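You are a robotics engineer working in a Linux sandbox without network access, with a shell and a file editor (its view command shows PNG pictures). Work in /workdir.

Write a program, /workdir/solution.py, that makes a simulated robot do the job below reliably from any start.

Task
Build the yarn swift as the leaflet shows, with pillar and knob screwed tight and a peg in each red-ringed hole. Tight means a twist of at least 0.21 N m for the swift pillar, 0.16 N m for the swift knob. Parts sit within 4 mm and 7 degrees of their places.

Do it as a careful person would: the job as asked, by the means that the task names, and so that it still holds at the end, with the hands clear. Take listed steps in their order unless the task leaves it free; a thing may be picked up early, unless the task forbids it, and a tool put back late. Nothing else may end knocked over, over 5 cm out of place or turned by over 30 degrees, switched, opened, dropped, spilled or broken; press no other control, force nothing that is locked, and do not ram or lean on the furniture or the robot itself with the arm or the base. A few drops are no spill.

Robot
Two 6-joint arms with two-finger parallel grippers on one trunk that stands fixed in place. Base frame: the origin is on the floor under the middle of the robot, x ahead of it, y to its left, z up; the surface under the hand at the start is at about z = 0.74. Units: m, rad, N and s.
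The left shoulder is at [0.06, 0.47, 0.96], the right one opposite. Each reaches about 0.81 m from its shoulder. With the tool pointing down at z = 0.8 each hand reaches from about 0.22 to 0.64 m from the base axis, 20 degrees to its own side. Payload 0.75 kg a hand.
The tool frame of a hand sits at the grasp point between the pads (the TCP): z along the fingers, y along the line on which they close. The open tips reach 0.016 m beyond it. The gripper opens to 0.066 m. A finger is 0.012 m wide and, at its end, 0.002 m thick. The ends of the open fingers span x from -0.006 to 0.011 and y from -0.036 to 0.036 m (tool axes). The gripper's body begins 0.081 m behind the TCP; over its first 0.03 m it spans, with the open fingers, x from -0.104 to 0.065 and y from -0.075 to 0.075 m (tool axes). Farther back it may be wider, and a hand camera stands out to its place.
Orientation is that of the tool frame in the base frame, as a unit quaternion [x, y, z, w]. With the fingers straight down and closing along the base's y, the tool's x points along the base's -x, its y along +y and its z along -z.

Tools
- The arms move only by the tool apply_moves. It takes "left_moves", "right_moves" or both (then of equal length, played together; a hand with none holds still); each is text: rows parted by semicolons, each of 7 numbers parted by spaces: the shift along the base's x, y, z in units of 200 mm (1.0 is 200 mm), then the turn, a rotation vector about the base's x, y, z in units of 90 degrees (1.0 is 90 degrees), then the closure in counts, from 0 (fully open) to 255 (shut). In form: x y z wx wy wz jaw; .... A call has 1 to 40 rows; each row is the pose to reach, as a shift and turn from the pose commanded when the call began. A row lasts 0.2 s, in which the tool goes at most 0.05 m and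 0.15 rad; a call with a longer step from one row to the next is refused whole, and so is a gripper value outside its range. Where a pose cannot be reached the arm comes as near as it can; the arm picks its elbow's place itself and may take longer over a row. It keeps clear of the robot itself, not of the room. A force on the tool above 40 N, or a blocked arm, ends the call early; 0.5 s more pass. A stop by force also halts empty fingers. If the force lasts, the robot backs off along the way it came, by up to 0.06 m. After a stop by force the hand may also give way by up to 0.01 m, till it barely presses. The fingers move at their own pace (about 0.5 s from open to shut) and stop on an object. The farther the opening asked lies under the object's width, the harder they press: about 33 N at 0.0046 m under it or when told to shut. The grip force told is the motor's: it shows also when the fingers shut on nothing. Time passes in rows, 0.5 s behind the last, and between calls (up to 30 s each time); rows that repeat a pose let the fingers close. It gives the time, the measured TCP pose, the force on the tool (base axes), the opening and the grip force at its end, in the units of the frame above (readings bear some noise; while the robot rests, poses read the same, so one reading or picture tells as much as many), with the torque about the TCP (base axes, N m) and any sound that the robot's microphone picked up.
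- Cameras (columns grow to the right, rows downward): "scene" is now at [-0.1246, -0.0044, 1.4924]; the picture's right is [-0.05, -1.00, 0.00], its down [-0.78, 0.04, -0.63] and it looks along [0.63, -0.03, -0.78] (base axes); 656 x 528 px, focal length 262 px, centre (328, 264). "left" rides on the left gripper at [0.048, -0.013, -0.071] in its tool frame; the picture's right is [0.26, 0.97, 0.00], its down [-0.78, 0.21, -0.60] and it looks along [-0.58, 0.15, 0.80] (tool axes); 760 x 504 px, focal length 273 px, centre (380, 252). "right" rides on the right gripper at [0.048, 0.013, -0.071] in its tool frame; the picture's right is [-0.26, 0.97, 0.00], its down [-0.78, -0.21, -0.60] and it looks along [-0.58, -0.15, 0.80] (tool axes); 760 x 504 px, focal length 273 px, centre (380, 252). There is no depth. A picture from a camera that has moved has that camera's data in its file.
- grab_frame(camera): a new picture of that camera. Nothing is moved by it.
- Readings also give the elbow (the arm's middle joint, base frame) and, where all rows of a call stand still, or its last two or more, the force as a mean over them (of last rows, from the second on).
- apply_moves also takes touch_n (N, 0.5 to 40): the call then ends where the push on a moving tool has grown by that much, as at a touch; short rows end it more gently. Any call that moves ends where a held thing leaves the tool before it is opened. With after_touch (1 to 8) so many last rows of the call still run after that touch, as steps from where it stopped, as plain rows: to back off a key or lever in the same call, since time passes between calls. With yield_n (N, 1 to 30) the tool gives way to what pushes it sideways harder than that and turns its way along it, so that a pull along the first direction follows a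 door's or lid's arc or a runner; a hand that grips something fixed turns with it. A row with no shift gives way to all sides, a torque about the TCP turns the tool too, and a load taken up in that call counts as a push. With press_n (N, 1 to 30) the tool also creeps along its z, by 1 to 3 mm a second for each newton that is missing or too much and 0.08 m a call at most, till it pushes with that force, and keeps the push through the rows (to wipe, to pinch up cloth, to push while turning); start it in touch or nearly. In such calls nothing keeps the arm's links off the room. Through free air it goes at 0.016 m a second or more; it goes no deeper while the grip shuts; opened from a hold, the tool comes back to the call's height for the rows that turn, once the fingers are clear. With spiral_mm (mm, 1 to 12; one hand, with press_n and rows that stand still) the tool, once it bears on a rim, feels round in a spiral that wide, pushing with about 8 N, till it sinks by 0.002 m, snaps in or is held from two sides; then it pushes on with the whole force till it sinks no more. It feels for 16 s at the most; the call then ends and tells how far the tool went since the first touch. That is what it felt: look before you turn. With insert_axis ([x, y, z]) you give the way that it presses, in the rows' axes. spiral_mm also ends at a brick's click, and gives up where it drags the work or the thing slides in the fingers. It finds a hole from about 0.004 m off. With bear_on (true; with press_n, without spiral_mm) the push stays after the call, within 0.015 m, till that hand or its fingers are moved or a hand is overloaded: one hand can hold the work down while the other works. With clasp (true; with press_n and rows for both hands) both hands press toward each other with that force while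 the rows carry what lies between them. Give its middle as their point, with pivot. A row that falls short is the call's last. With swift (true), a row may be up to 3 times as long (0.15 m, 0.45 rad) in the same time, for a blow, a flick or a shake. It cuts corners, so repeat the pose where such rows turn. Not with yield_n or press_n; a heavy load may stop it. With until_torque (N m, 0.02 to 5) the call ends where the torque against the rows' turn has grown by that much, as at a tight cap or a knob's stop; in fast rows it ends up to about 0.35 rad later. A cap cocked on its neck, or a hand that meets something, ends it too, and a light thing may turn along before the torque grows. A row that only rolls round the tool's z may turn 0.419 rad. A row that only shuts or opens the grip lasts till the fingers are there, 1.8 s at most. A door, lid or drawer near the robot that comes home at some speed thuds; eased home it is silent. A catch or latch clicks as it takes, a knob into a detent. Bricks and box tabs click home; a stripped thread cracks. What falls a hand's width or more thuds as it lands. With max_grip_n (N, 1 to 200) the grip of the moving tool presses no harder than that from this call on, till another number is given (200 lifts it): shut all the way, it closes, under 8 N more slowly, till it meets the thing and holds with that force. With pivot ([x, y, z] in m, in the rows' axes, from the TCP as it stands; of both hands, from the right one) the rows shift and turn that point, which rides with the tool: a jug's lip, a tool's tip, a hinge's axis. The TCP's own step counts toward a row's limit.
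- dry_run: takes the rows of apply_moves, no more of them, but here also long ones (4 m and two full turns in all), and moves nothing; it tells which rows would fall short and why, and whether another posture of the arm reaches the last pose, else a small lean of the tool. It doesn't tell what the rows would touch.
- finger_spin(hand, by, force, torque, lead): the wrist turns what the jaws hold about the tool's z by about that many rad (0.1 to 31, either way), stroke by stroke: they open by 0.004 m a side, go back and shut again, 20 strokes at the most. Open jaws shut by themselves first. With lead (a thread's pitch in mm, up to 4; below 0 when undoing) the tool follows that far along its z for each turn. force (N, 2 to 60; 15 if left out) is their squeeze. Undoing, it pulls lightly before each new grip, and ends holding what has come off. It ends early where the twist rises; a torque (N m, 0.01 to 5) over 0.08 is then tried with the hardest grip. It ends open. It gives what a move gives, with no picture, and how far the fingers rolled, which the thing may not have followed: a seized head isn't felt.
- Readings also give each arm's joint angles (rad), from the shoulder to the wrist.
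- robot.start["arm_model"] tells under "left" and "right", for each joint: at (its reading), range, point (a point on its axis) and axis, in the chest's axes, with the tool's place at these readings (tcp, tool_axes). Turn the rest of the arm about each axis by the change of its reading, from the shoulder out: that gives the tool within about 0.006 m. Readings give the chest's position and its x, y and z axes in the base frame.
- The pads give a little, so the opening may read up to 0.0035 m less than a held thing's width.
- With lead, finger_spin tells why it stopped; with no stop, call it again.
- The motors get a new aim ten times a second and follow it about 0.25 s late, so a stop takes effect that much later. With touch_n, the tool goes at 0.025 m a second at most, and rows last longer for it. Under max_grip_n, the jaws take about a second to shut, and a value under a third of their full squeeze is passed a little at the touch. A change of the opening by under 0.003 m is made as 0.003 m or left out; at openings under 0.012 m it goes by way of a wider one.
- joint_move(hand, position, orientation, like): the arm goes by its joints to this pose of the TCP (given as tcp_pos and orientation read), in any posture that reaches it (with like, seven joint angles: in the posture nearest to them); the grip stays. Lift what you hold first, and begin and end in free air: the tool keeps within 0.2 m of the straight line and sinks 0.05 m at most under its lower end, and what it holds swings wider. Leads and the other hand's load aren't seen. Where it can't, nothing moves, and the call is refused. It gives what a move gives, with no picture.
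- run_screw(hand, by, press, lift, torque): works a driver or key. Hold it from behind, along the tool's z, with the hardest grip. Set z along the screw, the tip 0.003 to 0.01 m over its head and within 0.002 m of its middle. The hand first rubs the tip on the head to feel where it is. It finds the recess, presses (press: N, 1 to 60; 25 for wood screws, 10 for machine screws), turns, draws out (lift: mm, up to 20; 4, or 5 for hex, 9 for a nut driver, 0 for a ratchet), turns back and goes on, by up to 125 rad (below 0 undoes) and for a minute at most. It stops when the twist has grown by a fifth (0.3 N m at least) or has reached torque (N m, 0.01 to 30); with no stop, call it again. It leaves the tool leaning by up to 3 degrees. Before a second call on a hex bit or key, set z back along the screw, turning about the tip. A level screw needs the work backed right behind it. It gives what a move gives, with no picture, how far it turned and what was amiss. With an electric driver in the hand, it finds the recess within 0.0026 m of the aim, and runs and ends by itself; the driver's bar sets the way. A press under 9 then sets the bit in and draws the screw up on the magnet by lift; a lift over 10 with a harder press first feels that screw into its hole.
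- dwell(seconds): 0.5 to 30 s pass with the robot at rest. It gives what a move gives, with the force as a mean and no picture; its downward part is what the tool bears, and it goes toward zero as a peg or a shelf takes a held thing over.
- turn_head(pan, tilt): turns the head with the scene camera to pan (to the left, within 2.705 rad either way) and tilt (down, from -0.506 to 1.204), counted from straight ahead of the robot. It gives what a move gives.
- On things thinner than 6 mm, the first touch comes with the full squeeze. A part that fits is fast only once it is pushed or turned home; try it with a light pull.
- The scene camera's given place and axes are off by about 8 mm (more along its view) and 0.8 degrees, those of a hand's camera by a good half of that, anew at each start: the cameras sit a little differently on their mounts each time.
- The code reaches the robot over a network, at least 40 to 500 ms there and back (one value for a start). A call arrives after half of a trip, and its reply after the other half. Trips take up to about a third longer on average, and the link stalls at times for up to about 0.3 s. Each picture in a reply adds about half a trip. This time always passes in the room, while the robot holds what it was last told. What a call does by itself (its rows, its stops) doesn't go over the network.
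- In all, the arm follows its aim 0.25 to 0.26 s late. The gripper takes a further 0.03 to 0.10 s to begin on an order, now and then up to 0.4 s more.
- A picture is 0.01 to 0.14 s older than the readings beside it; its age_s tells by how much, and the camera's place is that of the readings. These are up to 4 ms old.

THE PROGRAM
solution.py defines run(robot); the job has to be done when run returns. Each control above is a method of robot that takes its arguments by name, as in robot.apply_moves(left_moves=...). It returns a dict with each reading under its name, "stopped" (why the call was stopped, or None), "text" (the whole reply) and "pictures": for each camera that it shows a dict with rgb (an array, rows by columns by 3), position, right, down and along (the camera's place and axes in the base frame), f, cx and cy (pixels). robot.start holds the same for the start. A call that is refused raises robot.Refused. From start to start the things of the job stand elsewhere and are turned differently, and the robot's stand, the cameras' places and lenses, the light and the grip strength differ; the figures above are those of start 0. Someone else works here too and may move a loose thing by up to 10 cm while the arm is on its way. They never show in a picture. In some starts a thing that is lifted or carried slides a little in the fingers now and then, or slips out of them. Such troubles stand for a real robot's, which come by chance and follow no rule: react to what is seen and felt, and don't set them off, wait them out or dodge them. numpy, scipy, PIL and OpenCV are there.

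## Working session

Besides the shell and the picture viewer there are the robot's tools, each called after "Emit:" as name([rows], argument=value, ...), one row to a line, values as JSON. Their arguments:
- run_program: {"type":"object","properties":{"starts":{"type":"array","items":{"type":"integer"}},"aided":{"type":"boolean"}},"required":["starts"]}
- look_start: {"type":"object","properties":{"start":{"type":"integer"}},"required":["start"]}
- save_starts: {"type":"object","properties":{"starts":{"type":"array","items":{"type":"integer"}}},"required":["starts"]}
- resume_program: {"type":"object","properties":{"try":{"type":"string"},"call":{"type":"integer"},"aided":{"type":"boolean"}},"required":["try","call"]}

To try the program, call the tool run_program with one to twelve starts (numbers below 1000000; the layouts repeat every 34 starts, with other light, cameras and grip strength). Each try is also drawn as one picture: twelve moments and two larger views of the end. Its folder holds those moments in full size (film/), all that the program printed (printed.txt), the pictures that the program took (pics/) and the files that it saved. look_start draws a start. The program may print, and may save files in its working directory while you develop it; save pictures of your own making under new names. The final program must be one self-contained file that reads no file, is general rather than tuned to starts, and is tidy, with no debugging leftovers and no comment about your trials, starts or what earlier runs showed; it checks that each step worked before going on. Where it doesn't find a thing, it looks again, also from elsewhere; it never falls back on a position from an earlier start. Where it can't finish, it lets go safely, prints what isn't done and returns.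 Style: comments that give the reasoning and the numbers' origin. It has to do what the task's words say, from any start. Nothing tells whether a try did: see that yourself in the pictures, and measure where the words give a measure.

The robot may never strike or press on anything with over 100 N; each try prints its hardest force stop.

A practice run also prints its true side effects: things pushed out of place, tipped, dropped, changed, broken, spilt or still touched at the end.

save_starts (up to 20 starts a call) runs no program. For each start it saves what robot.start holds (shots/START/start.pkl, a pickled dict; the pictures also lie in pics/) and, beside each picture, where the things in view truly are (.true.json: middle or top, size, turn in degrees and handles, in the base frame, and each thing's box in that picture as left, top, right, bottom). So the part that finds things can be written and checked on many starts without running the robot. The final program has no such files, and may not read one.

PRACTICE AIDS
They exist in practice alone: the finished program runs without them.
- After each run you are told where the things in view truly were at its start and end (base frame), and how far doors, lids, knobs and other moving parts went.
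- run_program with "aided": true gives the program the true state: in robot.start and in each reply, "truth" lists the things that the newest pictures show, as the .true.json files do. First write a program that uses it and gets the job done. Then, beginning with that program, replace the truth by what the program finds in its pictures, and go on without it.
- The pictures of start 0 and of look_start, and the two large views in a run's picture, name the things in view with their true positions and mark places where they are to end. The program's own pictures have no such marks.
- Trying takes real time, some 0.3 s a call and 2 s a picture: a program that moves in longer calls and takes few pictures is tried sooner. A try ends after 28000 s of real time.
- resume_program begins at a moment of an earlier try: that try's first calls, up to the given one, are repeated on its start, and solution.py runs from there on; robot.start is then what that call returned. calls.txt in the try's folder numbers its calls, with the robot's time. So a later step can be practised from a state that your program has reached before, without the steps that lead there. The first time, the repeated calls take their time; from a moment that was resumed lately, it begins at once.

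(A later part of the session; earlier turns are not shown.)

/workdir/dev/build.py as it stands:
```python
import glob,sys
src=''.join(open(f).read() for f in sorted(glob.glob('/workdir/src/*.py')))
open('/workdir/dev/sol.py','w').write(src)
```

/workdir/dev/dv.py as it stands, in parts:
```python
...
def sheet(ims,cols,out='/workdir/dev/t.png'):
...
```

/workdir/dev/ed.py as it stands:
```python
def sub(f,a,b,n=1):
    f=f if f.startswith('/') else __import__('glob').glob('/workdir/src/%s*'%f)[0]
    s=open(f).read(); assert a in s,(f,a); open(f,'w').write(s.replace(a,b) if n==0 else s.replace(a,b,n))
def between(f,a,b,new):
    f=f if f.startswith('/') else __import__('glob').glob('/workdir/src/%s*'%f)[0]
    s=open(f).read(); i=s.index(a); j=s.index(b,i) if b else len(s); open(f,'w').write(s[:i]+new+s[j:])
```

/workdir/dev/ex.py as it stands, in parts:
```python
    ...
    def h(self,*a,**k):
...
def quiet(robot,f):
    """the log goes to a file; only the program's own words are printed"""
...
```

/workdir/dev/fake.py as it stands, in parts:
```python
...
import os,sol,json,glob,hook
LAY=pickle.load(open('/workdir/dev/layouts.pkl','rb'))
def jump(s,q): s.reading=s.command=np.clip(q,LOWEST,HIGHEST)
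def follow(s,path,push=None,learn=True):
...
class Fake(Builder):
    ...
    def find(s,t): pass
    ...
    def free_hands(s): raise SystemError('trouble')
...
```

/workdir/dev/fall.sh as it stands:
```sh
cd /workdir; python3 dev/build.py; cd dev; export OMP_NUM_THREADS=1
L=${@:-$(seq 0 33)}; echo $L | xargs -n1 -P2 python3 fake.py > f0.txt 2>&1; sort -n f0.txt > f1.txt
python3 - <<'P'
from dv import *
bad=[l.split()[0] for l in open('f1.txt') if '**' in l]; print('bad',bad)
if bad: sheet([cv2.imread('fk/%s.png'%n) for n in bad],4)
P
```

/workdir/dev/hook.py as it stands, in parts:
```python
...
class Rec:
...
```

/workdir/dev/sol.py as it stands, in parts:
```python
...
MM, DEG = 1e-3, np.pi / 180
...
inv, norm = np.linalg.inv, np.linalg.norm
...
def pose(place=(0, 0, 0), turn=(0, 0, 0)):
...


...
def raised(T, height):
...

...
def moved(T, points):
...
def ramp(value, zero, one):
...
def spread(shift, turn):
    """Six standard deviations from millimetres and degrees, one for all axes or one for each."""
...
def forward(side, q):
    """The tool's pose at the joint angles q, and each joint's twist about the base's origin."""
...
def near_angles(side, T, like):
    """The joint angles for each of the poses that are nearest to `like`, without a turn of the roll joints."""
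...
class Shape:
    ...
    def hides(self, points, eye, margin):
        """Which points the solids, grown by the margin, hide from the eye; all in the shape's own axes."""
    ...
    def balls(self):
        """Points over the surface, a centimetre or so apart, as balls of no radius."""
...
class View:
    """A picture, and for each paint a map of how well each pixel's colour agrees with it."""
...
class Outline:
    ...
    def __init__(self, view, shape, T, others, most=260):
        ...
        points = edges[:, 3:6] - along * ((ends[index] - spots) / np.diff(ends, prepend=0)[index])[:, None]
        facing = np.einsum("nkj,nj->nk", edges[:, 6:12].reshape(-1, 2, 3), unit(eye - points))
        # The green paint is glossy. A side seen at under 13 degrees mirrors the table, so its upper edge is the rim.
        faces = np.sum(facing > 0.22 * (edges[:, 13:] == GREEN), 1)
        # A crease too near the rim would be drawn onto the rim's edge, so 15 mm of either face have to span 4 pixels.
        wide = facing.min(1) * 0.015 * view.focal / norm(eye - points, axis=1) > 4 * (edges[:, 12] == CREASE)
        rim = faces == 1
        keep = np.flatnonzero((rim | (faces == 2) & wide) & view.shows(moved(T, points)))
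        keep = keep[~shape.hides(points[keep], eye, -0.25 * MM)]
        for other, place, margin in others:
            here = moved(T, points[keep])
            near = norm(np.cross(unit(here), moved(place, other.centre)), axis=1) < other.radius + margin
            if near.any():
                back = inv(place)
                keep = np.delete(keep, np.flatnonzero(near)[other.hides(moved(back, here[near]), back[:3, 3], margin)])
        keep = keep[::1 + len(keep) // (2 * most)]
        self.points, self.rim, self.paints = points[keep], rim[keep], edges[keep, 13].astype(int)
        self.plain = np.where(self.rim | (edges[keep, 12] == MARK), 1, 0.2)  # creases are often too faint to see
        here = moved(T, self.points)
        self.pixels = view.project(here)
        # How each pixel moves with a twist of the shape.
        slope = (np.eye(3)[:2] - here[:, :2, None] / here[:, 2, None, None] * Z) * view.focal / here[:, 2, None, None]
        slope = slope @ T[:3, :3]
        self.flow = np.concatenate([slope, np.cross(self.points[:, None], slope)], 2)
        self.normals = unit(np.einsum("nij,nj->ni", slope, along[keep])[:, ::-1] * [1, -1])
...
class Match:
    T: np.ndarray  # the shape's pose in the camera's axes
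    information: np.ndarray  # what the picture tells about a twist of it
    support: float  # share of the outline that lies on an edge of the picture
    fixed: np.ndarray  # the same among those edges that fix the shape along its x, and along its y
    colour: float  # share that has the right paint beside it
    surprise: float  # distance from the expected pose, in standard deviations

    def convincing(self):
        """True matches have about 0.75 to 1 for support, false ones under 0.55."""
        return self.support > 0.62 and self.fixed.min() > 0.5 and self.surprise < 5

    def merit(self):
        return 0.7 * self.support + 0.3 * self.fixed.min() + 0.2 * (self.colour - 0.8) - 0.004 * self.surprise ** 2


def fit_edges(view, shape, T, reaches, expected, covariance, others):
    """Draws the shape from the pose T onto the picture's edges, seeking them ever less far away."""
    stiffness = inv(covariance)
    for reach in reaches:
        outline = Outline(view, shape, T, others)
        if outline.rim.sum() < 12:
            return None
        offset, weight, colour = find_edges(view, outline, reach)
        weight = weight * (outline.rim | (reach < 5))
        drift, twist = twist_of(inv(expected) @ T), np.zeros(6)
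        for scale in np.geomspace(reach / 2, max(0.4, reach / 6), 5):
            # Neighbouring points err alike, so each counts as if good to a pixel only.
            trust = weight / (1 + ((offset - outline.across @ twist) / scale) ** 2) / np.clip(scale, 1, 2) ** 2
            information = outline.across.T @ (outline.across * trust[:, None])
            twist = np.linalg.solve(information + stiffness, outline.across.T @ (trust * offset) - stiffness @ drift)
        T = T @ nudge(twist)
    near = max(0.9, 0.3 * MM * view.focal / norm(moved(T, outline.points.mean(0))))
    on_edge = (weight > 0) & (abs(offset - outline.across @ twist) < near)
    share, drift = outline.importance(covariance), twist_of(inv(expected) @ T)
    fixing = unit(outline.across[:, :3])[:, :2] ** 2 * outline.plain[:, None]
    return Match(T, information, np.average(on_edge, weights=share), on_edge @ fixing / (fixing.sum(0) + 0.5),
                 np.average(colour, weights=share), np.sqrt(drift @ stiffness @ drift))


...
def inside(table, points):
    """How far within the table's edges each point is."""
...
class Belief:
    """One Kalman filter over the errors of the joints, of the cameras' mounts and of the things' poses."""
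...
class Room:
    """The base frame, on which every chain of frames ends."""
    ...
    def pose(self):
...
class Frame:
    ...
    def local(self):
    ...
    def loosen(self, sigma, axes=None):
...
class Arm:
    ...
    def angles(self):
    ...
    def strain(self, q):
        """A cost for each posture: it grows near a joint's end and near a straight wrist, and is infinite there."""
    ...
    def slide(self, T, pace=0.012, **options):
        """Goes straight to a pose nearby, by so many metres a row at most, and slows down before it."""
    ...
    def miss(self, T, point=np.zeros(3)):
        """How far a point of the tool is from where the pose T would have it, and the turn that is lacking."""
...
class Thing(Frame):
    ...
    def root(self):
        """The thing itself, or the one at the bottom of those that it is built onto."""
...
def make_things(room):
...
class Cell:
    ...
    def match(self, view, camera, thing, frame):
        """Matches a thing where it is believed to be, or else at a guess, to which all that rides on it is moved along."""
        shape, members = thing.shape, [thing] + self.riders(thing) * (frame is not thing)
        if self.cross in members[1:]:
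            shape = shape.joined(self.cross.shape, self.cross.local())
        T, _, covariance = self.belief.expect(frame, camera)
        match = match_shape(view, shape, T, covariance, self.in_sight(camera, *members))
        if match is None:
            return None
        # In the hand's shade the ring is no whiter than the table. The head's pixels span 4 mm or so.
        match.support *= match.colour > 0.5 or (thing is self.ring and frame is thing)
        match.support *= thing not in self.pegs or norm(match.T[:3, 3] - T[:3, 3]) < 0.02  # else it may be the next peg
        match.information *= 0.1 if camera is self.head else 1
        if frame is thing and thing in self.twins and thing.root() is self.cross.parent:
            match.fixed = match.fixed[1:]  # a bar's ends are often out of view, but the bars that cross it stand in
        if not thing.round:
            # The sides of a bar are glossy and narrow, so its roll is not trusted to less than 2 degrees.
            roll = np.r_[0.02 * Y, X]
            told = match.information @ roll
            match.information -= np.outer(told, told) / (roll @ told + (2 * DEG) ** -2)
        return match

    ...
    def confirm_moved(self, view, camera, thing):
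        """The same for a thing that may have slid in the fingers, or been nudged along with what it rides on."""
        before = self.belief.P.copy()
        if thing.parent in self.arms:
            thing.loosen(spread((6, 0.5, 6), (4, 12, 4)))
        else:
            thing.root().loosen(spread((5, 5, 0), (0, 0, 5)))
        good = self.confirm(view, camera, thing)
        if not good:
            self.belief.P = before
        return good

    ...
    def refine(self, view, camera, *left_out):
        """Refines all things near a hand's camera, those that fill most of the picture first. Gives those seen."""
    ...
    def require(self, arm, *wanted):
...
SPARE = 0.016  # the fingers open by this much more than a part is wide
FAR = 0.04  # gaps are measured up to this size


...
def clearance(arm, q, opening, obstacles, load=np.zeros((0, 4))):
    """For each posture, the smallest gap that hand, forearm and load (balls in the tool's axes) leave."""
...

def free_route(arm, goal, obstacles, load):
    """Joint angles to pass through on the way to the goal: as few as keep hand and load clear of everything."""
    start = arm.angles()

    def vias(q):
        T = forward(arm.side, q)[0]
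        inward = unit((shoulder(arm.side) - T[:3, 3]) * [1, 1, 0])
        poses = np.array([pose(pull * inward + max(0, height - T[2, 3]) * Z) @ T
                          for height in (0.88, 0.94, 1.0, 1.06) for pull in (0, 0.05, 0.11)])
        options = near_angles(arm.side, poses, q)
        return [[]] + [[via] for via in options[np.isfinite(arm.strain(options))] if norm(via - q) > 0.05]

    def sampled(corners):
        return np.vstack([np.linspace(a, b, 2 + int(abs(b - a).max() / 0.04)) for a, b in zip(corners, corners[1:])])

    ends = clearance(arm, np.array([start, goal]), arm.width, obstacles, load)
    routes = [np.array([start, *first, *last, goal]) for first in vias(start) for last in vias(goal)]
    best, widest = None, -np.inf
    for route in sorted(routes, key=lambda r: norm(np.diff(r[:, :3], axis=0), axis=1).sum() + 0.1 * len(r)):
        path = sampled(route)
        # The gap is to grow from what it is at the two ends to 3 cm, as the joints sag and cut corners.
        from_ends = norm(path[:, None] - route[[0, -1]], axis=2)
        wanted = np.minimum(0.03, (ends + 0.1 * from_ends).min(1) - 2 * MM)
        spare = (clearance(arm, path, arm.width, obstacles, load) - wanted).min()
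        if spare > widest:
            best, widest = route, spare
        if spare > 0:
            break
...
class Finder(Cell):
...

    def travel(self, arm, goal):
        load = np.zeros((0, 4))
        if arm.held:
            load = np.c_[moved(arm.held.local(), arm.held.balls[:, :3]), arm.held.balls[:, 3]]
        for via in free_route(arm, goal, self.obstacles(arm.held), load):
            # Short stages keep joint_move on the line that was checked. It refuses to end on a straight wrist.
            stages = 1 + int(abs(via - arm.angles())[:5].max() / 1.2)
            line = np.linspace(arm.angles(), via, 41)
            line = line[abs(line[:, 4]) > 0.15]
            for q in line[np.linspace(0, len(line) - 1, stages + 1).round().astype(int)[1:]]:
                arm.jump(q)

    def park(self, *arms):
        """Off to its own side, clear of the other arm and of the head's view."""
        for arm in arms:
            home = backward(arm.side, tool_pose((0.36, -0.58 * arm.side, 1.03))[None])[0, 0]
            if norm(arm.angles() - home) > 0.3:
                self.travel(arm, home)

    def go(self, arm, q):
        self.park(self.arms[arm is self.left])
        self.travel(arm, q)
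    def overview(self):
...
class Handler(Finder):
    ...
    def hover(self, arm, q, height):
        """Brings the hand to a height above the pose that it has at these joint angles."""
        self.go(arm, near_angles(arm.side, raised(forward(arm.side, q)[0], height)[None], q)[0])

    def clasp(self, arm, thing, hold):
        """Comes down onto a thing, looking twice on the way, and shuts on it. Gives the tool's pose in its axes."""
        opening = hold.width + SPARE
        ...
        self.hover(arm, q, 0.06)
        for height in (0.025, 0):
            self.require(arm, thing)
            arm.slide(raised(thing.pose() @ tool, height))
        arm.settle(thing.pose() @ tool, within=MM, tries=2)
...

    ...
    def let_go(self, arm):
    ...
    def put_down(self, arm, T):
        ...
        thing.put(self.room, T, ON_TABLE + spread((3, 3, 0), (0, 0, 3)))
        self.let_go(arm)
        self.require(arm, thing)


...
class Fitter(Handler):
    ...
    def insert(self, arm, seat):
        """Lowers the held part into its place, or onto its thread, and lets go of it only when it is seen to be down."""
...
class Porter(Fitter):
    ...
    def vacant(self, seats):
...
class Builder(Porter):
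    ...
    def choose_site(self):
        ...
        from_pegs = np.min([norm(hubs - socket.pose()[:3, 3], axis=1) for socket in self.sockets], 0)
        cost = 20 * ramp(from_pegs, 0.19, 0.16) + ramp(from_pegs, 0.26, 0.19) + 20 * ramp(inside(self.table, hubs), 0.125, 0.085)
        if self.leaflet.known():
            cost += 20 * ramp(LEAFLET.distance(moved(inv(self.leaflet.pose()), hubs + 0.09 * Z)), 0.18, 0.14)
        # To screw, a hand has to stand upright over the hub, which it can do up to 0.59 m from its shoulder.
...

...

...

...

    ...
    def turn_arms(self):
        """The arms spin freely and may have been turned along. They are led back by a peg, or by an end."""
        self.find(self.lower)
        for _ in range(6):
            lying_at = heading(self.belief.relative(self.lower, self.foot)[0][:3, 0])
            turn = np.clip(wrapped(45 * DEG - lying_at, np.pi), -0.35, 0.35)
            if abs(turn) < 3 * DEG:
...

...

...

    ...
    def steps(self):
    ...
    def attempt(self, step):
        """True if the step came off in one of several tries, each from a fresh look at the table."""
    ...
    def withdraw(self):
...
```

View /workdir/runs/034_start42/film.png

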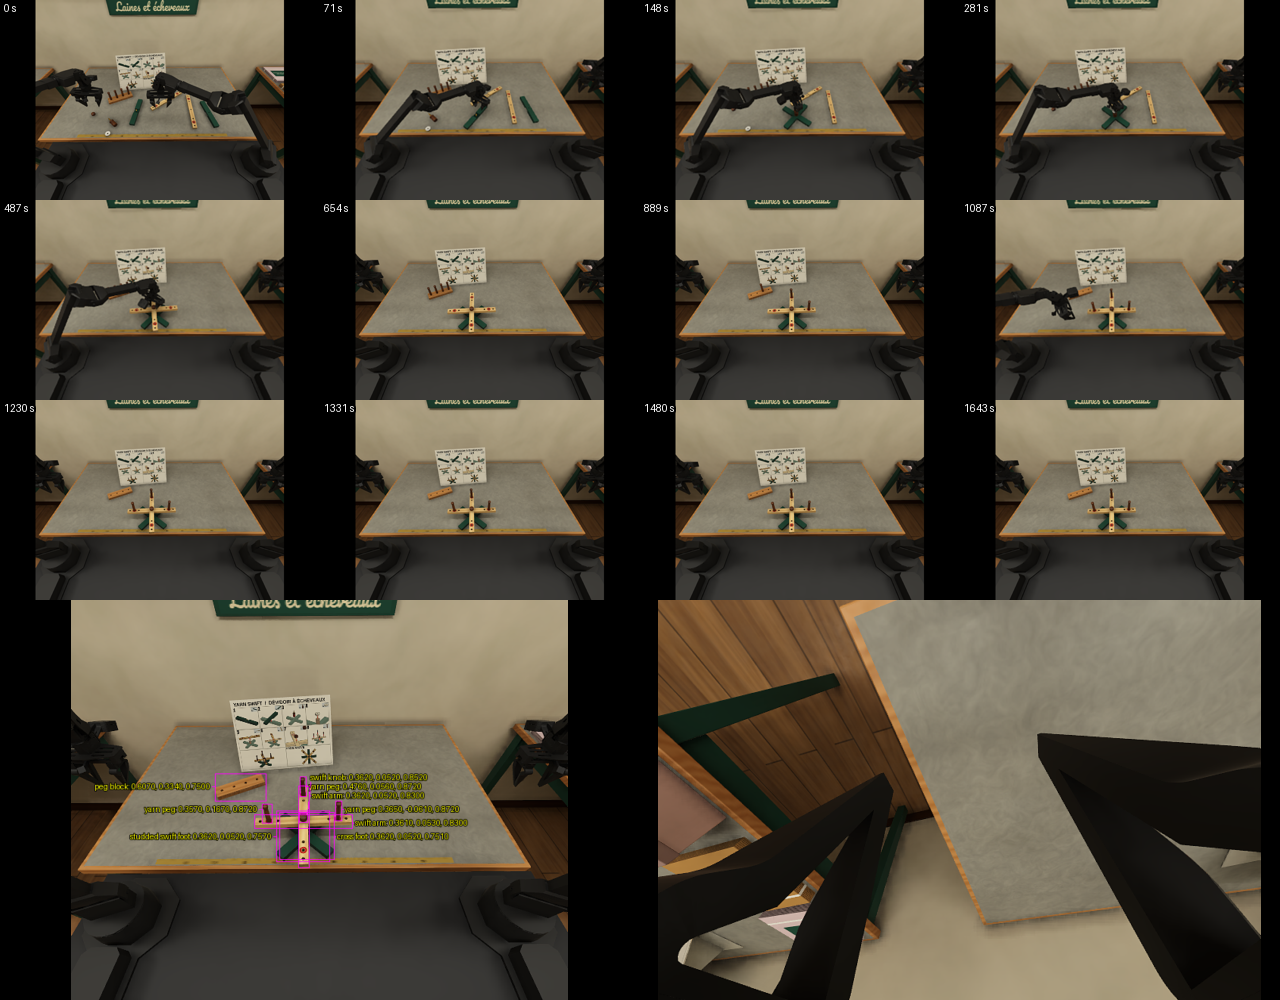

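View /workdir/runs/034_start42/ov/710.jpg

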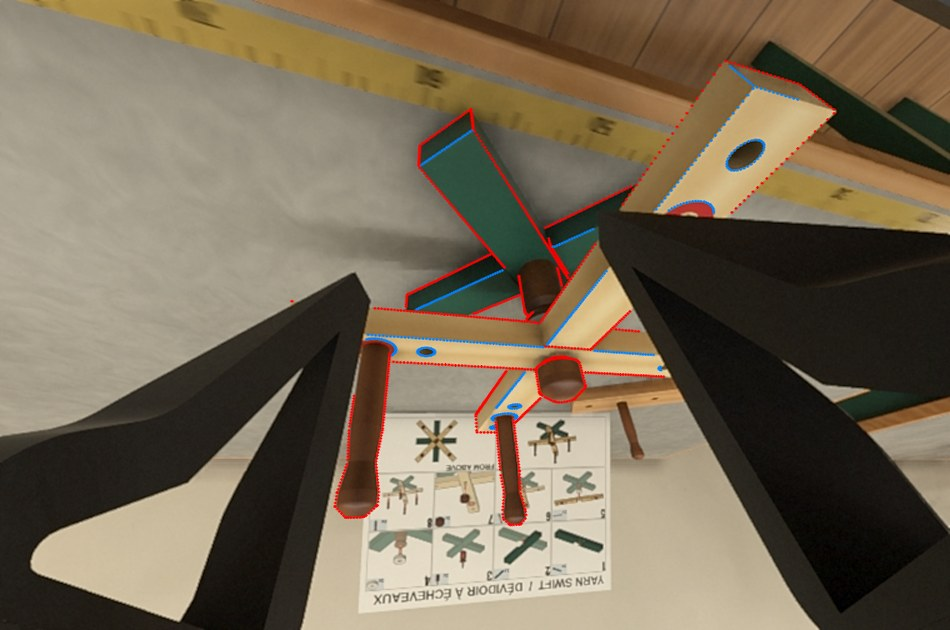

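```bash
cd /workdir && rm -rf src_bak2 && cp -r src src_bak2 && cat > /tmp/e1.py <<'P'
import sys; sys.path.insert(0,'/workdir/dev')
from ed import *
# share of the outline that is not hidden
sub('30','''        keep = keep[~shape.hides(points[keep], eye, -0.25 * MM)]
''','''        keep = unhidden = keep[~shape.hides(points[keep], eye, -0.25 * MM)]
''')
sub('30','''        keep = keep[::1 + len(keep) // (2 * most)]
''','''        self.exposed = len(keep) / (len(unhidden) + 1)
        keep = keep[::1 + len(keep) // (2 * most)]
''')
sub('30','''    surprise: float  # distance from the expected pose, in standard deviations
''','''    surprise: float  # distance from the expected pose, in standard deviations
    exposed: float  # share that nothing else hides
''')
sub('30','np.sqrt(drift @ stiffness @ drift))','np.sqrt(drift @ stiffness @ drift), outline.exposed)')
sub('50','''        match.information *= 0.1''','''        match.support *= match.exposed > 0.4 or frame is thing  # a sliver fits anywhere
        match.information *= 0.1''')
sub('50','''            thing.root().loosen(spread((5, 5, 0), (0, 0, 5)))
''','''            thing.root().loosen(spread((5, 5, 0), (0, 0, 5)))
            thing.loosen(spread((0.5, 0.5, 0), (3, 3, 0)) * (thing in self.pegs))  # pegs lean in their holes
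''')
# clear hover heights
sub('60','''def free_route(arm, goal, obstacles, load):''','''def clear_above(arm, q, obstacles, load):
    """The lowest posture straight above this one that has room all round, or else the one with the most room."""
    T = forward(arm.side, q)[0]
    options = near_angles(arm.side, np.array([raised(T, height) for height in np.arange(1, 8) * 0.012]), q)
    options = np.vstack([q, options[np.isfinite(arm.strain(options))]])
    return options[np.minimum(clearance(arm, options, arm.width, obstacles, load), ROOM).round(3).argmax()]


def free_route(arm, goal, obstacles, load):''')
sub('60','''FAR = 0.04  # gaps are measured up to this size
''','''ROOM = 0.03  # kept free around a travelling hand: joint_move sags by up to 16 mm and cuts corners
FAR = 0.04  # gaps are measured up to this size
''')
sub('60','''        # The gap is to grow from what it is at the two ends to 3 cm, as the joints sag and cut corners.
''','''        # Where an end is cramped, the gap is to grow from what it is there.
''')
sub('60','np.minimum(0.03, (ends + 0.1 * from_ends).min(1) - 2 * MM)','np.minimum(ROOM, (ends + 0.1 * from_ends).min(1)) - 2 * MM')
sub('60','for height in (0.88, 0.94, 1.0, 1.06) for pull in (0, 0.05, 0.11)])','for height in (0.88, 0.92, 0.96, 1.01, 1.06) for pull in (0, 0.05, 0.11)])')
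between('65','    def travel(self, arm, goal):','    def park(','''    def travel(self, arm, goal):
        """Goes to the goal, or to as little above it as leaves room."""
        load, obstacles = np.zeros((0, 4)), self.obstacles(arm.held)
        if arm.held:
            load = np.c_[moved(arm.held.local(), arm.held.balls[:, :3]), arm.held.balls[:, 3]]
        start, goal = (clear_above(arm, q, obstacles, load) for q in (arm.angles(), goal))
        if norm(start - arm.angles()) > 0.01:
            arm.slide(forward(arm.side, start)[0], 0.02)
        for via in free_route(arm, goal, obstacles, load):
            way = via - arm.angles()
            if arm.held and via[4] * arm.angles()[4] > 0:
                # A part that slips out at speed flies far, so it is carried at about 0.1 m a second.
                arm.follow(via - way * np.linspace(1, 0, 3 + int(max(norm(way[:3]) / 0.05, abs(way).sum() / 0.13)))[1:, None])
                continue
            # Short stages keep joint_move on the line that was checked. It refuses to end on a straight wrist.
            line = via - way * np.linspace(1, 0, 41)[:, None]
            line = line[abs(line[:, 4]) > 0.15]
            for q in line[np.linspace(0, len(line) - 1, 2 + int(abs(way[:5]).max() / 1.2)).round().astype(int)[1:]]:
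                arm.jump(q)

''')
sub('70','''        """Brings the hand to a height above the pose that it has at these joint angles."""''','''        """Brings the hand to at least a height above the pose that it has at these joint angles."""''')
sub('70','''        """Comes down onto a thing, looking twice on the way, and shuts on it. Gives the tool's pose in its axes."""''','''        """Comes down onto a thing, looking on the way, and shuts on it. Gives the tool's pose in its axes."""''')
sub('70','''        for height in (0.025, 0):
            self.require(arm, thing)
''','''        for height in (0.065, 0.025, 0) if arm.miss(thing.pose() @ tool)[2] < -0.075 else (0.025, 0):
            self.require(arm, thing)
''')
sub('80','''        self.find(self.lower)
        for _ in range(6):
''','''        for _ in range(6):
            self.find(self.lower)
''')
sub('80','''            self.let_go(arm)
            self.require(arm, self.lower, self.foot)
''','''            self.let_go(arm)
''')
P
python3 /tmp/e1.py && python3 dev/build.py && cat dev/fake.py && cat dev/dv.py
```

```text
"""planning only: ideal arms, no pictures"""
from dv import *
import os,sol,json,glob,hook
LAY=pickle.load(open('/workdir/dev/layouts.pkl','rb'))
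def jump(s,q): s.reading=s.command=np.clip(q,LOWEST,HIGHEST)
def follow(s,path,push=None,learn=True):
    q=np.array(path[-1]); 
    if not np.isfinite(s.strain(q)) and ((q<LOWEST)|(q>HIGHEST)).any(): s.cell.notes.append('LIMIT%s'%np.flatnonzero((q<LOWEST)|(q>HIGHEST)))
    jump(s,q)
def grip_(s,w): s.opening=w or s.opening; s.width=w or s.cell.want; s.closure=255*(w==0)
def roll(s,a): s.reading=s.command=s.reading+np.eye(6)[5]*s.side*a
Arm.jump,Arm.follow,Arm.grip,Arm.roll=jump,follow,grip_,roll
Arm.twist=lambda s,n=0:0.; Arm.note0=Arm.note
class Fake(Builder):
    def take_stock(s): s.park(*s.arms)
    def look(s,arm,*w):
        for t in w: t.sure=True
    def find(s,t): pass
    tried=None
    def fetch(s,t,last): s.tried=t,last; return super().fetch(t,last)
    def clasp(s,arm,t,hold):
        s.want=hold.width; s.notes.append('%s%s%+d'%(arm.name[0].upper(),hook.SHORT(t),999 if hold.width>.045 else round(np.arctan2(hold.tool[0,2],-hold.tool[2,2])/DEG)))
        c=hold_cost(arm,hold,t.pose()@t.approaches,s.obstacles(t))
        if c>2.2: s.notes[-1]+='(%.1f)'%c
        T=super().clasp(arm,t,hold); sl=abs(arm.pose()[2,1])
        if sl>.1: s.notes[-1]+='~%d'%(np.arcsin(sl)/DEG)
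        return T
    def line_up(s,arm,seat):
        t=arm.held; c=hold_cost(arm,Grip(inv(t.local()),arm.width,0),seat.pose()@t.spins,s.obstacles(t))
        if c>2.2: s.notes[-1]+='[%.1f]'%c
        return super().line_up(arm,seat)
    def run_down(s,*a): return True
    def tighten(s,*a): return True
    def free_hands(s): raise SystemError('trouble')
def setup(n):
    st=pickle.load(open('/workdir/shots/%d/start.pkl'%n,'rb'))
    class R: start=st; Refused=KeyError
    c=Fake(R); c.notes=[]; c.table,poses=LAY[n]
    for a in c.arms: a.cell=c
    for t in c.things:
        if t.name in poses:
            T=poses[t.name]; rest=max(t.rests,key=lambda r:r[2,2]*T[2,2]+r[2,0]*T[2,0]); F=T@inv(rest)
            t.put(c.room,pose([F[0,3],F[1,3],TABLE],Z*heading(F[:3,0]))@rest,ON_TABLE+1e-4); t.found=t.sure=True
    for f in glob.glob('/workdir/shots/%d/pics/*.true.json'%n):
        tr=json.load(open(f)); tr=tr if isinstance(tr,list) else tr.get('things',[])
        hook.from_truth(c,[x for x in tr if x['name'] not in('yarn peg','leaflet')])
    for t in c.things:
        if not t.known() and t is not c.leaflet:
            sp=[T for T in (x.place for x,_ in c.spots(t,t.rests)) if (T[1,3]>0)==t.round and T[0,3]<.6 and T[2,2]<.5+(t is not c.pillar)]; t.put(c.room,sp[0],ON_TABLE+1e-4); t.found=t.sure=True; c.notes.append('?'+hook.SHORT(t))
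    return c
def plot(c,txt):
    S=330; im=np.full((250,460,3),235,np.uint8); P=lambda p:np.round(np.c_[(.68-p[...,1].ravel())*S,(.9-p[...,0].ravel())*S]).astype(np.int32)
    cv2.line(im,tuple(P(np.array([c.table[0],.8]))[0]),tuple(P(np.array([c.table[0],-.8]))[0]),(0,140,255))
    for a in c.arms:
        for r,col in((.595,(0,0,200)),(.72,(200,150,150))): cv2.circle(im,tuple(P(shoulder(a.side))[0]),int(r*S),col,1,cv2.LINE_AA)
    for t in c.things:
        if t.known():
            for k,p in zip(t.shape.corners,t.shape.paints): cv2.fillConvexPoly(im,cv2.convexHull(P(moved(t.pose(),k))),[(60,110,30),(130,200,230),(30,40,110),(0,190,220),(255,160,160),(60,140,220)][p],cv2.LINE_AA)
    cv2.putText(im,txt,(3,245),0,.42,(0,0,0),1,cv2.LINE_AA); return im
def go(n):
    c=setup(n); t0=time.time(); f0=c.foot.pose()
    try:
        for name,step in c.steps(): c.take_stock(); step()
    except Trouble as e:
        c.notes.append('** '+str(e).replace('no hand can take the ','').replace(' where it has to go',''))
        if c.tried: t,last=c.tried; c.notes.append('first %s last %s'%(np.round(c.costs_at(t,t.pose()).min(1),1),np.round(last.min(1),1)))
    os.makedirs('fk',exist_ok=True); cv2.imwrite('fk/%d.png'%n,plot(c,str(n)+' '+' '.join(c.notes[-2:])))
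    f=c.foot.pose(); print(n,'%.0fs'%(time.time()-t0),'hub',np.round(f0[:2,3],2),'->',np.round(f[:2,3],2),' '.join(c.notes),flush=True); return c
if __name__=='__main__':
    for n in map(int,sys.argv[1:]): go(n)
import sys,pickle,time; sys.path.insert(0,'/workdir/dev')
from sol import *
np.set_printoptions(precision=2,suppress=True,linewidth=200)
def draw(pic,items,s=1.5,gamma=0.75,others=()):
    v=View(pic); im=cv2.resize(pic['rgb'][:,:,::-1],None,fx=s,fy=s,interpolation=cv2.INTER_CUBIC); im=(255*(im/255.)**gamma).astype(np.uint8)
    for it in items:
        shape,T=it[:2]; o=Outline(v,shape,T,it[2] if len(it)>2 else others); col=it[3] if len(it)>3 else None
        for p,k in zip(o.pixels,o.rim): cv2.circle(im,tuple(np.round(((p+0.5)*s-0.5)*16).astype(int)),12,col or ((0,0,255) if k else (255,128,0)),-1,cv2.LINE_AA,4)
    return im
def sheet(ims,cols,out='/workdir/dev/t.png'):
    ims=list(ims); h=max(i.shape[0] for i in ims); w=max(i.shape[1] for i in ims)
    ims=[np.pad(i,((0,h-i.shape[0]),(0,w-i.shape[1]),(0,0))) for i in ims]
    while len(ims)%cols: ims.append(ims[0]*0)
    cv2.imwrite(out,np.vstack([np.hstack(ims[i:i+cols]) for i in range(0,len(ims),cols)]))
SIDE={'left':-1,'right':1}
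def Q(rd,h): return np.delete(np.array(rd[h+'_joint angles']),2)
```

```bash
cd /workdir && cat >> dev/ex.py <<'P'
def midway(robot,run,n,f):
    """goes on from the moment just after picture n of a run"""
    robot=Rec(robot); robot.n=n; c,pic,camera=pickle.load(open('/workdir/runs/%s/st/%03d.pkl'%(run,n),'rb')); c.robot=robot; c._seen=[]; robot.pic=pic
    for a in c.arms: a.robot=robot
    for t,m in zip(c.things,make_things(Room(Belief()))): t.shape,t.balls,t.grips,t.rests,t.approaches=m.shape,m.balls,m.grips,m.rests,m.approaches
    def go():
        c.refine(View(pic),camera); f(c)
    quiet(robot,go)
def rest(c,first):
    for name,step in c.steps()[first:]:
        if not c.attempt(step): print('FAILED',name); break
    c.withdraw()
P
cat > solution.py <<'P'
import sys; sys.path.insert(0,'/workdir/dev')
from ex import *
def f(c):
    hole=min(c.vacant(c.holes),key=lambda h:h.pose()[0,3])
    try: c.insert(c.left,hole)
    except Trouble as t:
        print('Trouble',t); c.free_hands()
    for k in range(2): c.robot.dwell(seconds=2); c.overview()
def run(robot): midway(robot,'034_start42',560,f)
P
```

```text
(no output)
```

Emit:
resume_program(try="034_start42", call=560)

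```text
start 42: the program ran to its end; ended at 777 s after 24 calls; force stops 0; side effects: none; picture: runs/035_start42/film.png
truly, at the start (base frame, m): studded swift foot middle [0.459, 0.177, 0.757], turned -9.0 degrees; cross foot middle [0.436, -0.371, 0.751], turned 11.0 degrees; bearing ring middle [0.275, 0.349, 0.744], turned -126.0 degrees; swift arm middle [0.575, -0.063, 0.749], turned 127.0 degrees; swift arm middle [0.468, -0.243, 0.749], turned 0.0 degrees; yarn peg middle [0.577, 0.4, 0.793], turned -64.0 degrees; yarn peg middle [0.599, 0.355, 0.793], turned -64.0 degrees; yarn peg middle [0.62, 0.31, 0.793], turned -64.0 degrees; yarn peg middle [0.642, 0.265, 0.793], turned -64.0 degrees; swift pillar middle [0.363, 0.341, 0.756], turned -132.0 degrees; swift knob middle [0.436, 0.502, 0.752], turned -117.0 degrees; peg block middle [0.61, 0.333, 0.75], turned -64.0 degrees
truly, at the end (base frame, m): studded swift foot middle [0.362, 0.052, 0.757], turned -42.0 degrees; cross foot middle [0.362, 0.052, 0.751], turned 48.0 degrees; swift arm middle [0.362, 0.052, 0.83], turned 1.0 degrees; swift arm middle [0.362, 0.052, 0.83], turned -89.0 degrees; yarn peg middle [0.476, 0.054, 0.872], turned -45.0 degrees; yarn peg middle [0.248, 0.05, 0.872], turned -32.0 degrees; yarn peg middle [0.619, 0.311, 0.793], turned -64.0 degrees; yarn peg middle [0.364, -0.062, 0.872], turned -137.0 degrees; swift pillar middle [0.362, 0.052, 0.807], turned -171.0 degrees; swift knob middle [0.362, 0.052, 0.852], turned -179.0 degrees; peg block middle [0.608, 0.333, 0.75], turned -64.0 degrees
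```

```bash
cd /workdir; cut -c1-200 runs/035_start42/log.txt; cat runs/035_start42/calls.txt | tail -26
```

```text
>> insert #560 t=0 left seat(lower arm [244.  52. 824.])
   look 564 l lower 98/96/93 z0.9 d0.7 | upper 74/74/70 z0.8 d0.1 | foot 98/98/98 z1.0 d0.5 | cross 91/84/85 z0.8 d0.5 | **p4 10/7/96 z0.5 d0.1 | pillar 85/77/72 z0.5 d0.2 | knob 84/79/88 z1.9 d0.8 | 
   look 566 l upper 71/69/65 z0.5 d0.3 | lower 90/93/89 z0.5 d0.2 | foot 100/99/99 z1.0 d0.3 | cross 87/88/89 z0.5 d0.2 | pillar 85/79/70 z0.8 d0.3 | **p4 0/0/99 z0.0 d0.0 | knob 88/83/76 z1.2 d0.4 | 
   lined up #568 [ 0.3  0.  -0.9 -1.1  0.9  2.2]
   sunk #572 -1.0 F [0.7, -1.4, 1.7]
   look 573 l upper 68/63/61 z1.5 d0.6 | lower 83/84/87 z2.5 d0.2 | foot 94/94/98 z1.4 d0.5 | cross 97/97/96 z0.6 d0.3 | pillar 89/84/75 z0.7 d0.2 | **p4 3/0/77 z0.3 d0.1 | knob 75/73/86 z0.6 d0.2 | p
   look 577 l upper 99/99/94 z1.7 d0.5 | lower 99/98/98 z1.8 d0.3 | foot 100/99/98 z0.3 d0.2 | cross 100/98/92 z0.6 d0.3 | p2 96/94/92 z0.7 d0.3 | p4 99/97/99 z0.3 d0.1 | pillar 82/70/81 z0.2 d0.1 | *
   inserted [('p2', np.float64(0.3))]
   look 582 H 
   look 584 H 
559 734.9 s apply_moves
560 734.9 s grab_frame
561 737.5 s apply_moves
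562 746.2 s apply_moves
563 748.3 s apply_moves
564 748.4 s grab_frame
565 750.8 s apply_moves
566 750.8 s grab_frame
567 752.5 s apply_moves
568 753.7 s apply_moves
569 755.3 s apply_moves
570 756.9 s apply_moves
571 758.6 s apply_moves
572 760.0 s apply_moves
573 760.0 s grab_frame
574 762.1 s apply_moves
575 763.4 s apply_moves
576 765.8 s apply_moves
577 766.0 s grab_frame
578 769.1 s dwell
579 770.8 s apply_moves
580 772.5 s joint_move
581 774.1 s joint_move
582 774.2 s grab_frame
583 776.8 s dwell
584 776.9 s grab_frame
```

```bash
cd /workdir && for r in 033_start0 033_start2 033_start4 033_start6 034_start36 034_start40 034_start42 034_start54 035_start42; do f=$(ls runs/$r/st | sort -n | head -1); l=$(ls runs/$r/st | sort -n | tail -1); echo $r $(stat -c %y runs/$r/st/$f | cut -c12-19) $(stat -c %y runs/$r/st/$l | cut -c12-19) $(stat -c %y runs/$r/solution.py | cut -c12-19) $(ls runs/$r/st | wc -l) pics $(tail -1 runs/$r/calls.txt); done; nproc; uptime; df -h /workdir | tail -1; du -sh runs
```

```text
033_start0 01:55:29 01:56:37 00:50:31 134 pics 791 1021.4 s joint_move
033_start2 01:56:30 01:57:14 00:50:31 82 pics 1168 1735.5 s dwell
033_start4 01:55:29 01:56:29 00:50:31 119 pics 796 998.4 s joint_move
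033_start6 01:56:37 01:57:13 00:50:30 74 pics 376 563.0 s joint_move
034_start36 02:15:59 02:51:42 02:15:48 135 pics 731 1034.1 s joint_move
034_start40 02:16:00 02:48:52 02:15:49 139 pics 717 931.7 s joint_move
034_start42 02:15:58 03:07:00 02:15:48 274 pics 1288 1643.3 s joint_move
034_start54 02:16:01 02:50:40 02:15:49 121 pics 669 1054.4 s joint_move
035_start42 04:21:17 04:22:32 03:52:27 6 pics 584 776.9 s grab_frame
2
 04:24:00 up 17:48,  0 users,  load average: 0.33, 0.13, 0.09
/dev/vda        252G  6.9G   75G   9% /
5.0G	runs
```

```bash
cd /workdir && cat > /tmp/e2.py <<'P'
import sys; sys.path.insert(0,'/workdir/dev')
from ed import *
sub('80','''        cost = 20 * ramp(from_pegs, 0.19, 0.16) + ramp(from_pegs, 0.26, 0.19) + 20 * ramp(inside(self.table, hubs), 0.125, 0.085)
''','''        cost = 20 * ramp(from_pegs, 0.19, 0.16) + ramp(from_pegs, 0.26, 0.19)
        cost += 20 * ramp(inside(self.table, hubs), 0.125, 0.085) + ramp(inside(self.table, hubs), 0.2, 0.1)
''')
P
python3 /tmp/e2.py; time bash dev/fall.sh; cut -c1-260 dev/f1.txt
```

```text
bad ['3', '16', '25']
0 22s hub [ 0.49 -0.09] -> [ 0.48 -0.1 ] Rfoot+0 Rcross+0 Lpillar+90 Lpillar+55 Lring+35 Rlower-25(2.7)~9 Rupper+0 Lknob+35 Lp3+40 Rp3+25 Lp1+40 Rp1+25 Lp4+25 Lp2+25
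1 24s hub [0.5  0.06] -> [ 0.38 -0.  ] Rpillar-90 Lfoot+0 Rcross+0 Rpillar+90 Rpillar+55 Lring+0 Rlower+0 Rupper+0 Lknob+0 Lp4+40 Lp1+25 Lp3+25 Lp2+10
2 28s hub [ 0.42 -0.22] -> [ 0.42 -0.22] Rcross+0 Lpillar-115(3.6)~14 Lpillar+55 Rpillar+42 Rring+20 Rlower+0 Rupper+0 Lknob+0 Rknob+20 Rp2+10 Rp3+10 Rp4+25 Lp1+40
3 14s hub [ 0.57 -0.14] -> [ 0.47 -0.09] Rknob+0 Rfoot+0~9 Rcross+0 Lpillar-42 ** bearing ring first [inf inf] last [1.5 0.6]
4 23s hub [0.42 0.01] -> [ 0.36 -0.01] Lfoot+0 Rcross+0 Lpillar-115 Lpillar+55 Lring+0 Rlower+0 Rupper+0 Lknob+0 Lp1+40 Lp2+25 Lp4+25 Lp3+10
5 21s hub [ 0.39 -0.01] -> [ 0.36 -0.01] Rfoot+0 Rcross+0 Lpillar+55(3.2)~14 Lring+0 Rlower+0 Rupper+0 Lknob+0 Lp4+40 Lp1+25 Lp2+25 Lp3+10
6 19s hub [ 0.48 -0.14] -> [ 0.46 -0.08] Lknob+20 Rfoot+0 Rcross+0 Lpillar+55 Lring+35 Rlower+0 Rupper+0 Lknob+35 Lp3+10 Rp3+25 Lp1+40 Lp2+40 Lp4+25
7 16s hub [ 0.41 -0.1 ] -> [ 0.41 -0.1 ] Rcross+0 Lpillar+55 Lring+35 Rlower+0 Rupper+0 Lknob+35 Lp1+55 Lp2+55 Lp4+25 Lp3+25
8 20s hub [0.46 0.18] -> [ 0.35 -0.01] Lfoot+0 Rcross+0 Lpillar+55 Lring+0 Llower+40 Rupper+0 Lknob+0 Lp4+40 Lp1+25 Lp2+25 Lp3+25
9 20s hub [0.44 0.08] -> [ 0.38 -0.  ] Rlower+0 Lfoot+0 Rcross+0 Lpillar+55 Lring+0 Rlower+0 Rupper+0 Lknob+0 Lp4+40 Lp3+40 Lp2+25 Lp1+25
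10 20s hub [ 0.41 -0.06] -> [ 0.41 -0.06] Rcross+0 Lpillar+55(3.1)~14 Lring+20 Rlower+0 Rupper+0 Lknob+20 Lp1+55 Lp4+40 Lp3+25 Lp2+25
11 18s hub [ 0.46 -0.13] -> [ 0.38 -0.09] Rfoot+0 Rcross+0 Rpillar+55 Lring+35 Rlower+0 Rupper+0 Lknob+20 Lp1+55 Lp4+40 Lp2+25 Lp3+25
12 17s hub [ 0.44 -0.06] -> [ 0.36 -0.03] ?ring Rfoot+0 Rcross+0 Lpillar+55 Lring+0 Rlower+0 Rupper+0 Lknob+20 Lp4+40 Lp1+25 Lp3+25 Lp2+25
13 20s hub [ 0.5  -0.01] -> [ 0.41 -0.06] ?pillar Rknob+0 Rfoot+20 Rcross+0 Lpillar-90 Lpillar+55 Lring+20 Rlower+0 Rupper+0 Rknob+0 Lp4+55 Lp3+40 Lp2+25 Lp1+25
14 18s hub [ 0.42 -0.05] -> [0.37 0.01] ?lower ?upper Lknob+20 Rfoot+0 Rcross+0 Rpillar+55 Lring+0 Rlower-25 Rupper+0 Lknob+20 Lp4+25 Lp3+25 Lp2+25 Lp1+25
15 25s hub [ 0.45 -0.11] -> [ 0.39 -0.04] Lpillar+90 Rfoot+0 Rcross+0 Lpillar+90 Lpillar+55 Lring+35 Rlower+0 Rupper+0 Lknob+20 Lp1+40 Lp2+40 Lp4+25 Lp3+25
16 12s hub [ 0.62 -0.12] -> [ 0.62 -0.12] Rknob+0 ** studded foot first [inf inf] last [inf 0.5]
17 19s hub [ 0.5  -0.15] -> [ 0.48 -0.19] Rfoot+0 Rcross+0 Rpillar+55 Rring+20 Rlower+0 Rupper+0 Rknob+35 Lp2+40 Rp2+25 Rp4+40 Lp1+55 Lp3+40
18 22s hub [ 0.56 -0.  ] -> [ 0.4  -0.06] ?pillar ?ring Rlower+0 Lfoot+40 Rcross+0 Lpillar+90 Lpillar+55 Lring+20 Rlower+0 Rupper+0 Lknob+20 Lp3+55 Lp1+25 Lp4+25 Lp2+25
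19 19s hub [ 0.5  -0.14] -> [ 0.45 -0.1 ] Rfoot+0 Rcross+0 Lpillar+55(3.1)~14 Rring+20 Rlower+0 Rupper+0 Lknob+35 Lp2+10 Rp2+25 Lp1+55 Lp4+25 Lp3+25
20 23s hub [0.36 0.14] -> [ 0.38 -0.  ] Rknob+0 Lfoot+0 Rcross+0 Lpillar+999 Lpillar+55 Lring+20 Rlower+0 Rupper+0 Rknob+0 Lp4+40 Lp1+25 Lp3+25 Lp2+10
21 17s hub [ 0.49 -0.04] -> [ 0.38 -0.  ] Rlower+0 Rfoot+0 Rcross+0 Lpillar-42 Lring+0 Rlower+0 Rupper+0 Lknob+0 Lp4+40(2.5) Lp3+40 Lp1+25 Lp2+25
22 19s hub [ 0.42 -0.17] -> [ 0.49 -0.12] ?lower ?upper Rupper+20 Rfoot+0 Rcross+20 Rpillar+999(3.0) Rpillar+55 Rring+35 Rlower+0 Rupper+20 Lknob+50 Lp3+25 Rp3+25 Lp4+55 Lp1+55 Lp2+25
23 19s hub [ 0.54 -0.12] -> [ 0.38 -0.  ] Rlower+0 Rfoot+0 Rcross+0 Lpillar+55 Lring+0 Rlower+0 Rupper+0 Lknob+35 Lp1+40 Lp2+25 Lp4+25 Lp3+10
24 19s hub [ 0.49 -0.16] -> [ 0.39 -0.04] Rlower+0 Rfoot+0 Rcross+0 Lpillar+55 Rring+0 Rlower+0 Rupper+0 Lknob+20 Lp4+40 Lp3+40 Lp2+25 Lp1+25
25 16s hub [0.55 0.1 ] -> [ 0.46 -0.07] Rlower+0 Lfoot+20 Rcross+0 ** pillar first [inf inf] last [0.8 0.4]
26 18s hub [ 0.47 -0.03] -> [ 0.44 -0.05] Lfoot+20 Rcross+0 Lpillar+90 Lpillar+55 Lring+20 Rlower+0 Rupper+0 Lknob+20 Lp4+55 Lp1+40 Lp2+25 Lp3+25
27 20s hub [ 0.42 -0.25] -> [ 0.47 -0.14] ?pillar Rfoot+0 Rcross+0 Lpillar+90 Lpillar+55 Rring+20 Rlower+20(2.3)~9 Rupper+0 Rknob+0 Rp3+40(2.8) Rp4+25 Lp2+40 Lp1+40
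28 18s hub [ 0.49 -0.2 ] -> [ 0.36 -0.18] Rfoot+0 Rcross+0 Lpillar-42 Lring+50 Rlower+0 Rupper+0 Rknob+50(3.0) Rp3+55 Rp4+40 Lp2+40 Lp1+25
29 21s hub [ 0.49 -0.16] -> [ 0.41 -0.12] Rpillar-90 Rfoot+0 Rcross+0 Rpillar+90 Rpillar+55 Lring+35 Rlower+0 Rupper+0 Lknob+35 Lp3+10 Rp3+25 Lp1+55 Lp2+25 Lp4+25
30 18s hub [ 0.4 -0.1] -> [ 0.4 -0.1] Rcross+0 Lpillar-42 Rring+0 Rlower+0 Rupper+0 Lknob+35 Rp1+55(2.7) Lp4+40 Lp2+40 Lp3+25
31 15s hub [0.5  0.06] -> [ 0.43 -0.04] Rlower+0 Lfoot+20 Rcross+0 Lpillar+55 Lring+20 Rlower+0 Rupper+0 Lknob+20 Lp1+55 Lp2+40 Lp4+25 Lp3+25
32 16s hub [ 0.49 -0.03] -> [ 0.45 -0.11] ?lower Rlower+20 Rfoot+0 Rcross+0 Rpillar-42(2.2) Lring+35 Rlower+0 Rupper+0 Lknob+35(2.2) Rp4+40 Lp1+55 Lp3+40 Lp2+25
33 16s hub [ 0.46 -0.08] -> [ 0.38 -0.05] Rfoot+0 Rcross+0 Lpillar+55 Lring+20 Rlower+0 Rupper+0 Lknob+20 Lp1+40 Lp4+40 Lp3+25 Lp2+25
real	5m40.139s
user	10m55.505s
sys	0m8.100s
```

```bash
cd /workdir/dev && python3 - <<'P'
from dv import *
sheet([cv2.resize(cv2.imread('fk/%s.png'%n),None,fx=1.6,fy=1.6) for n in (3,16,25)],2)
P
```

```text
(no output)
```

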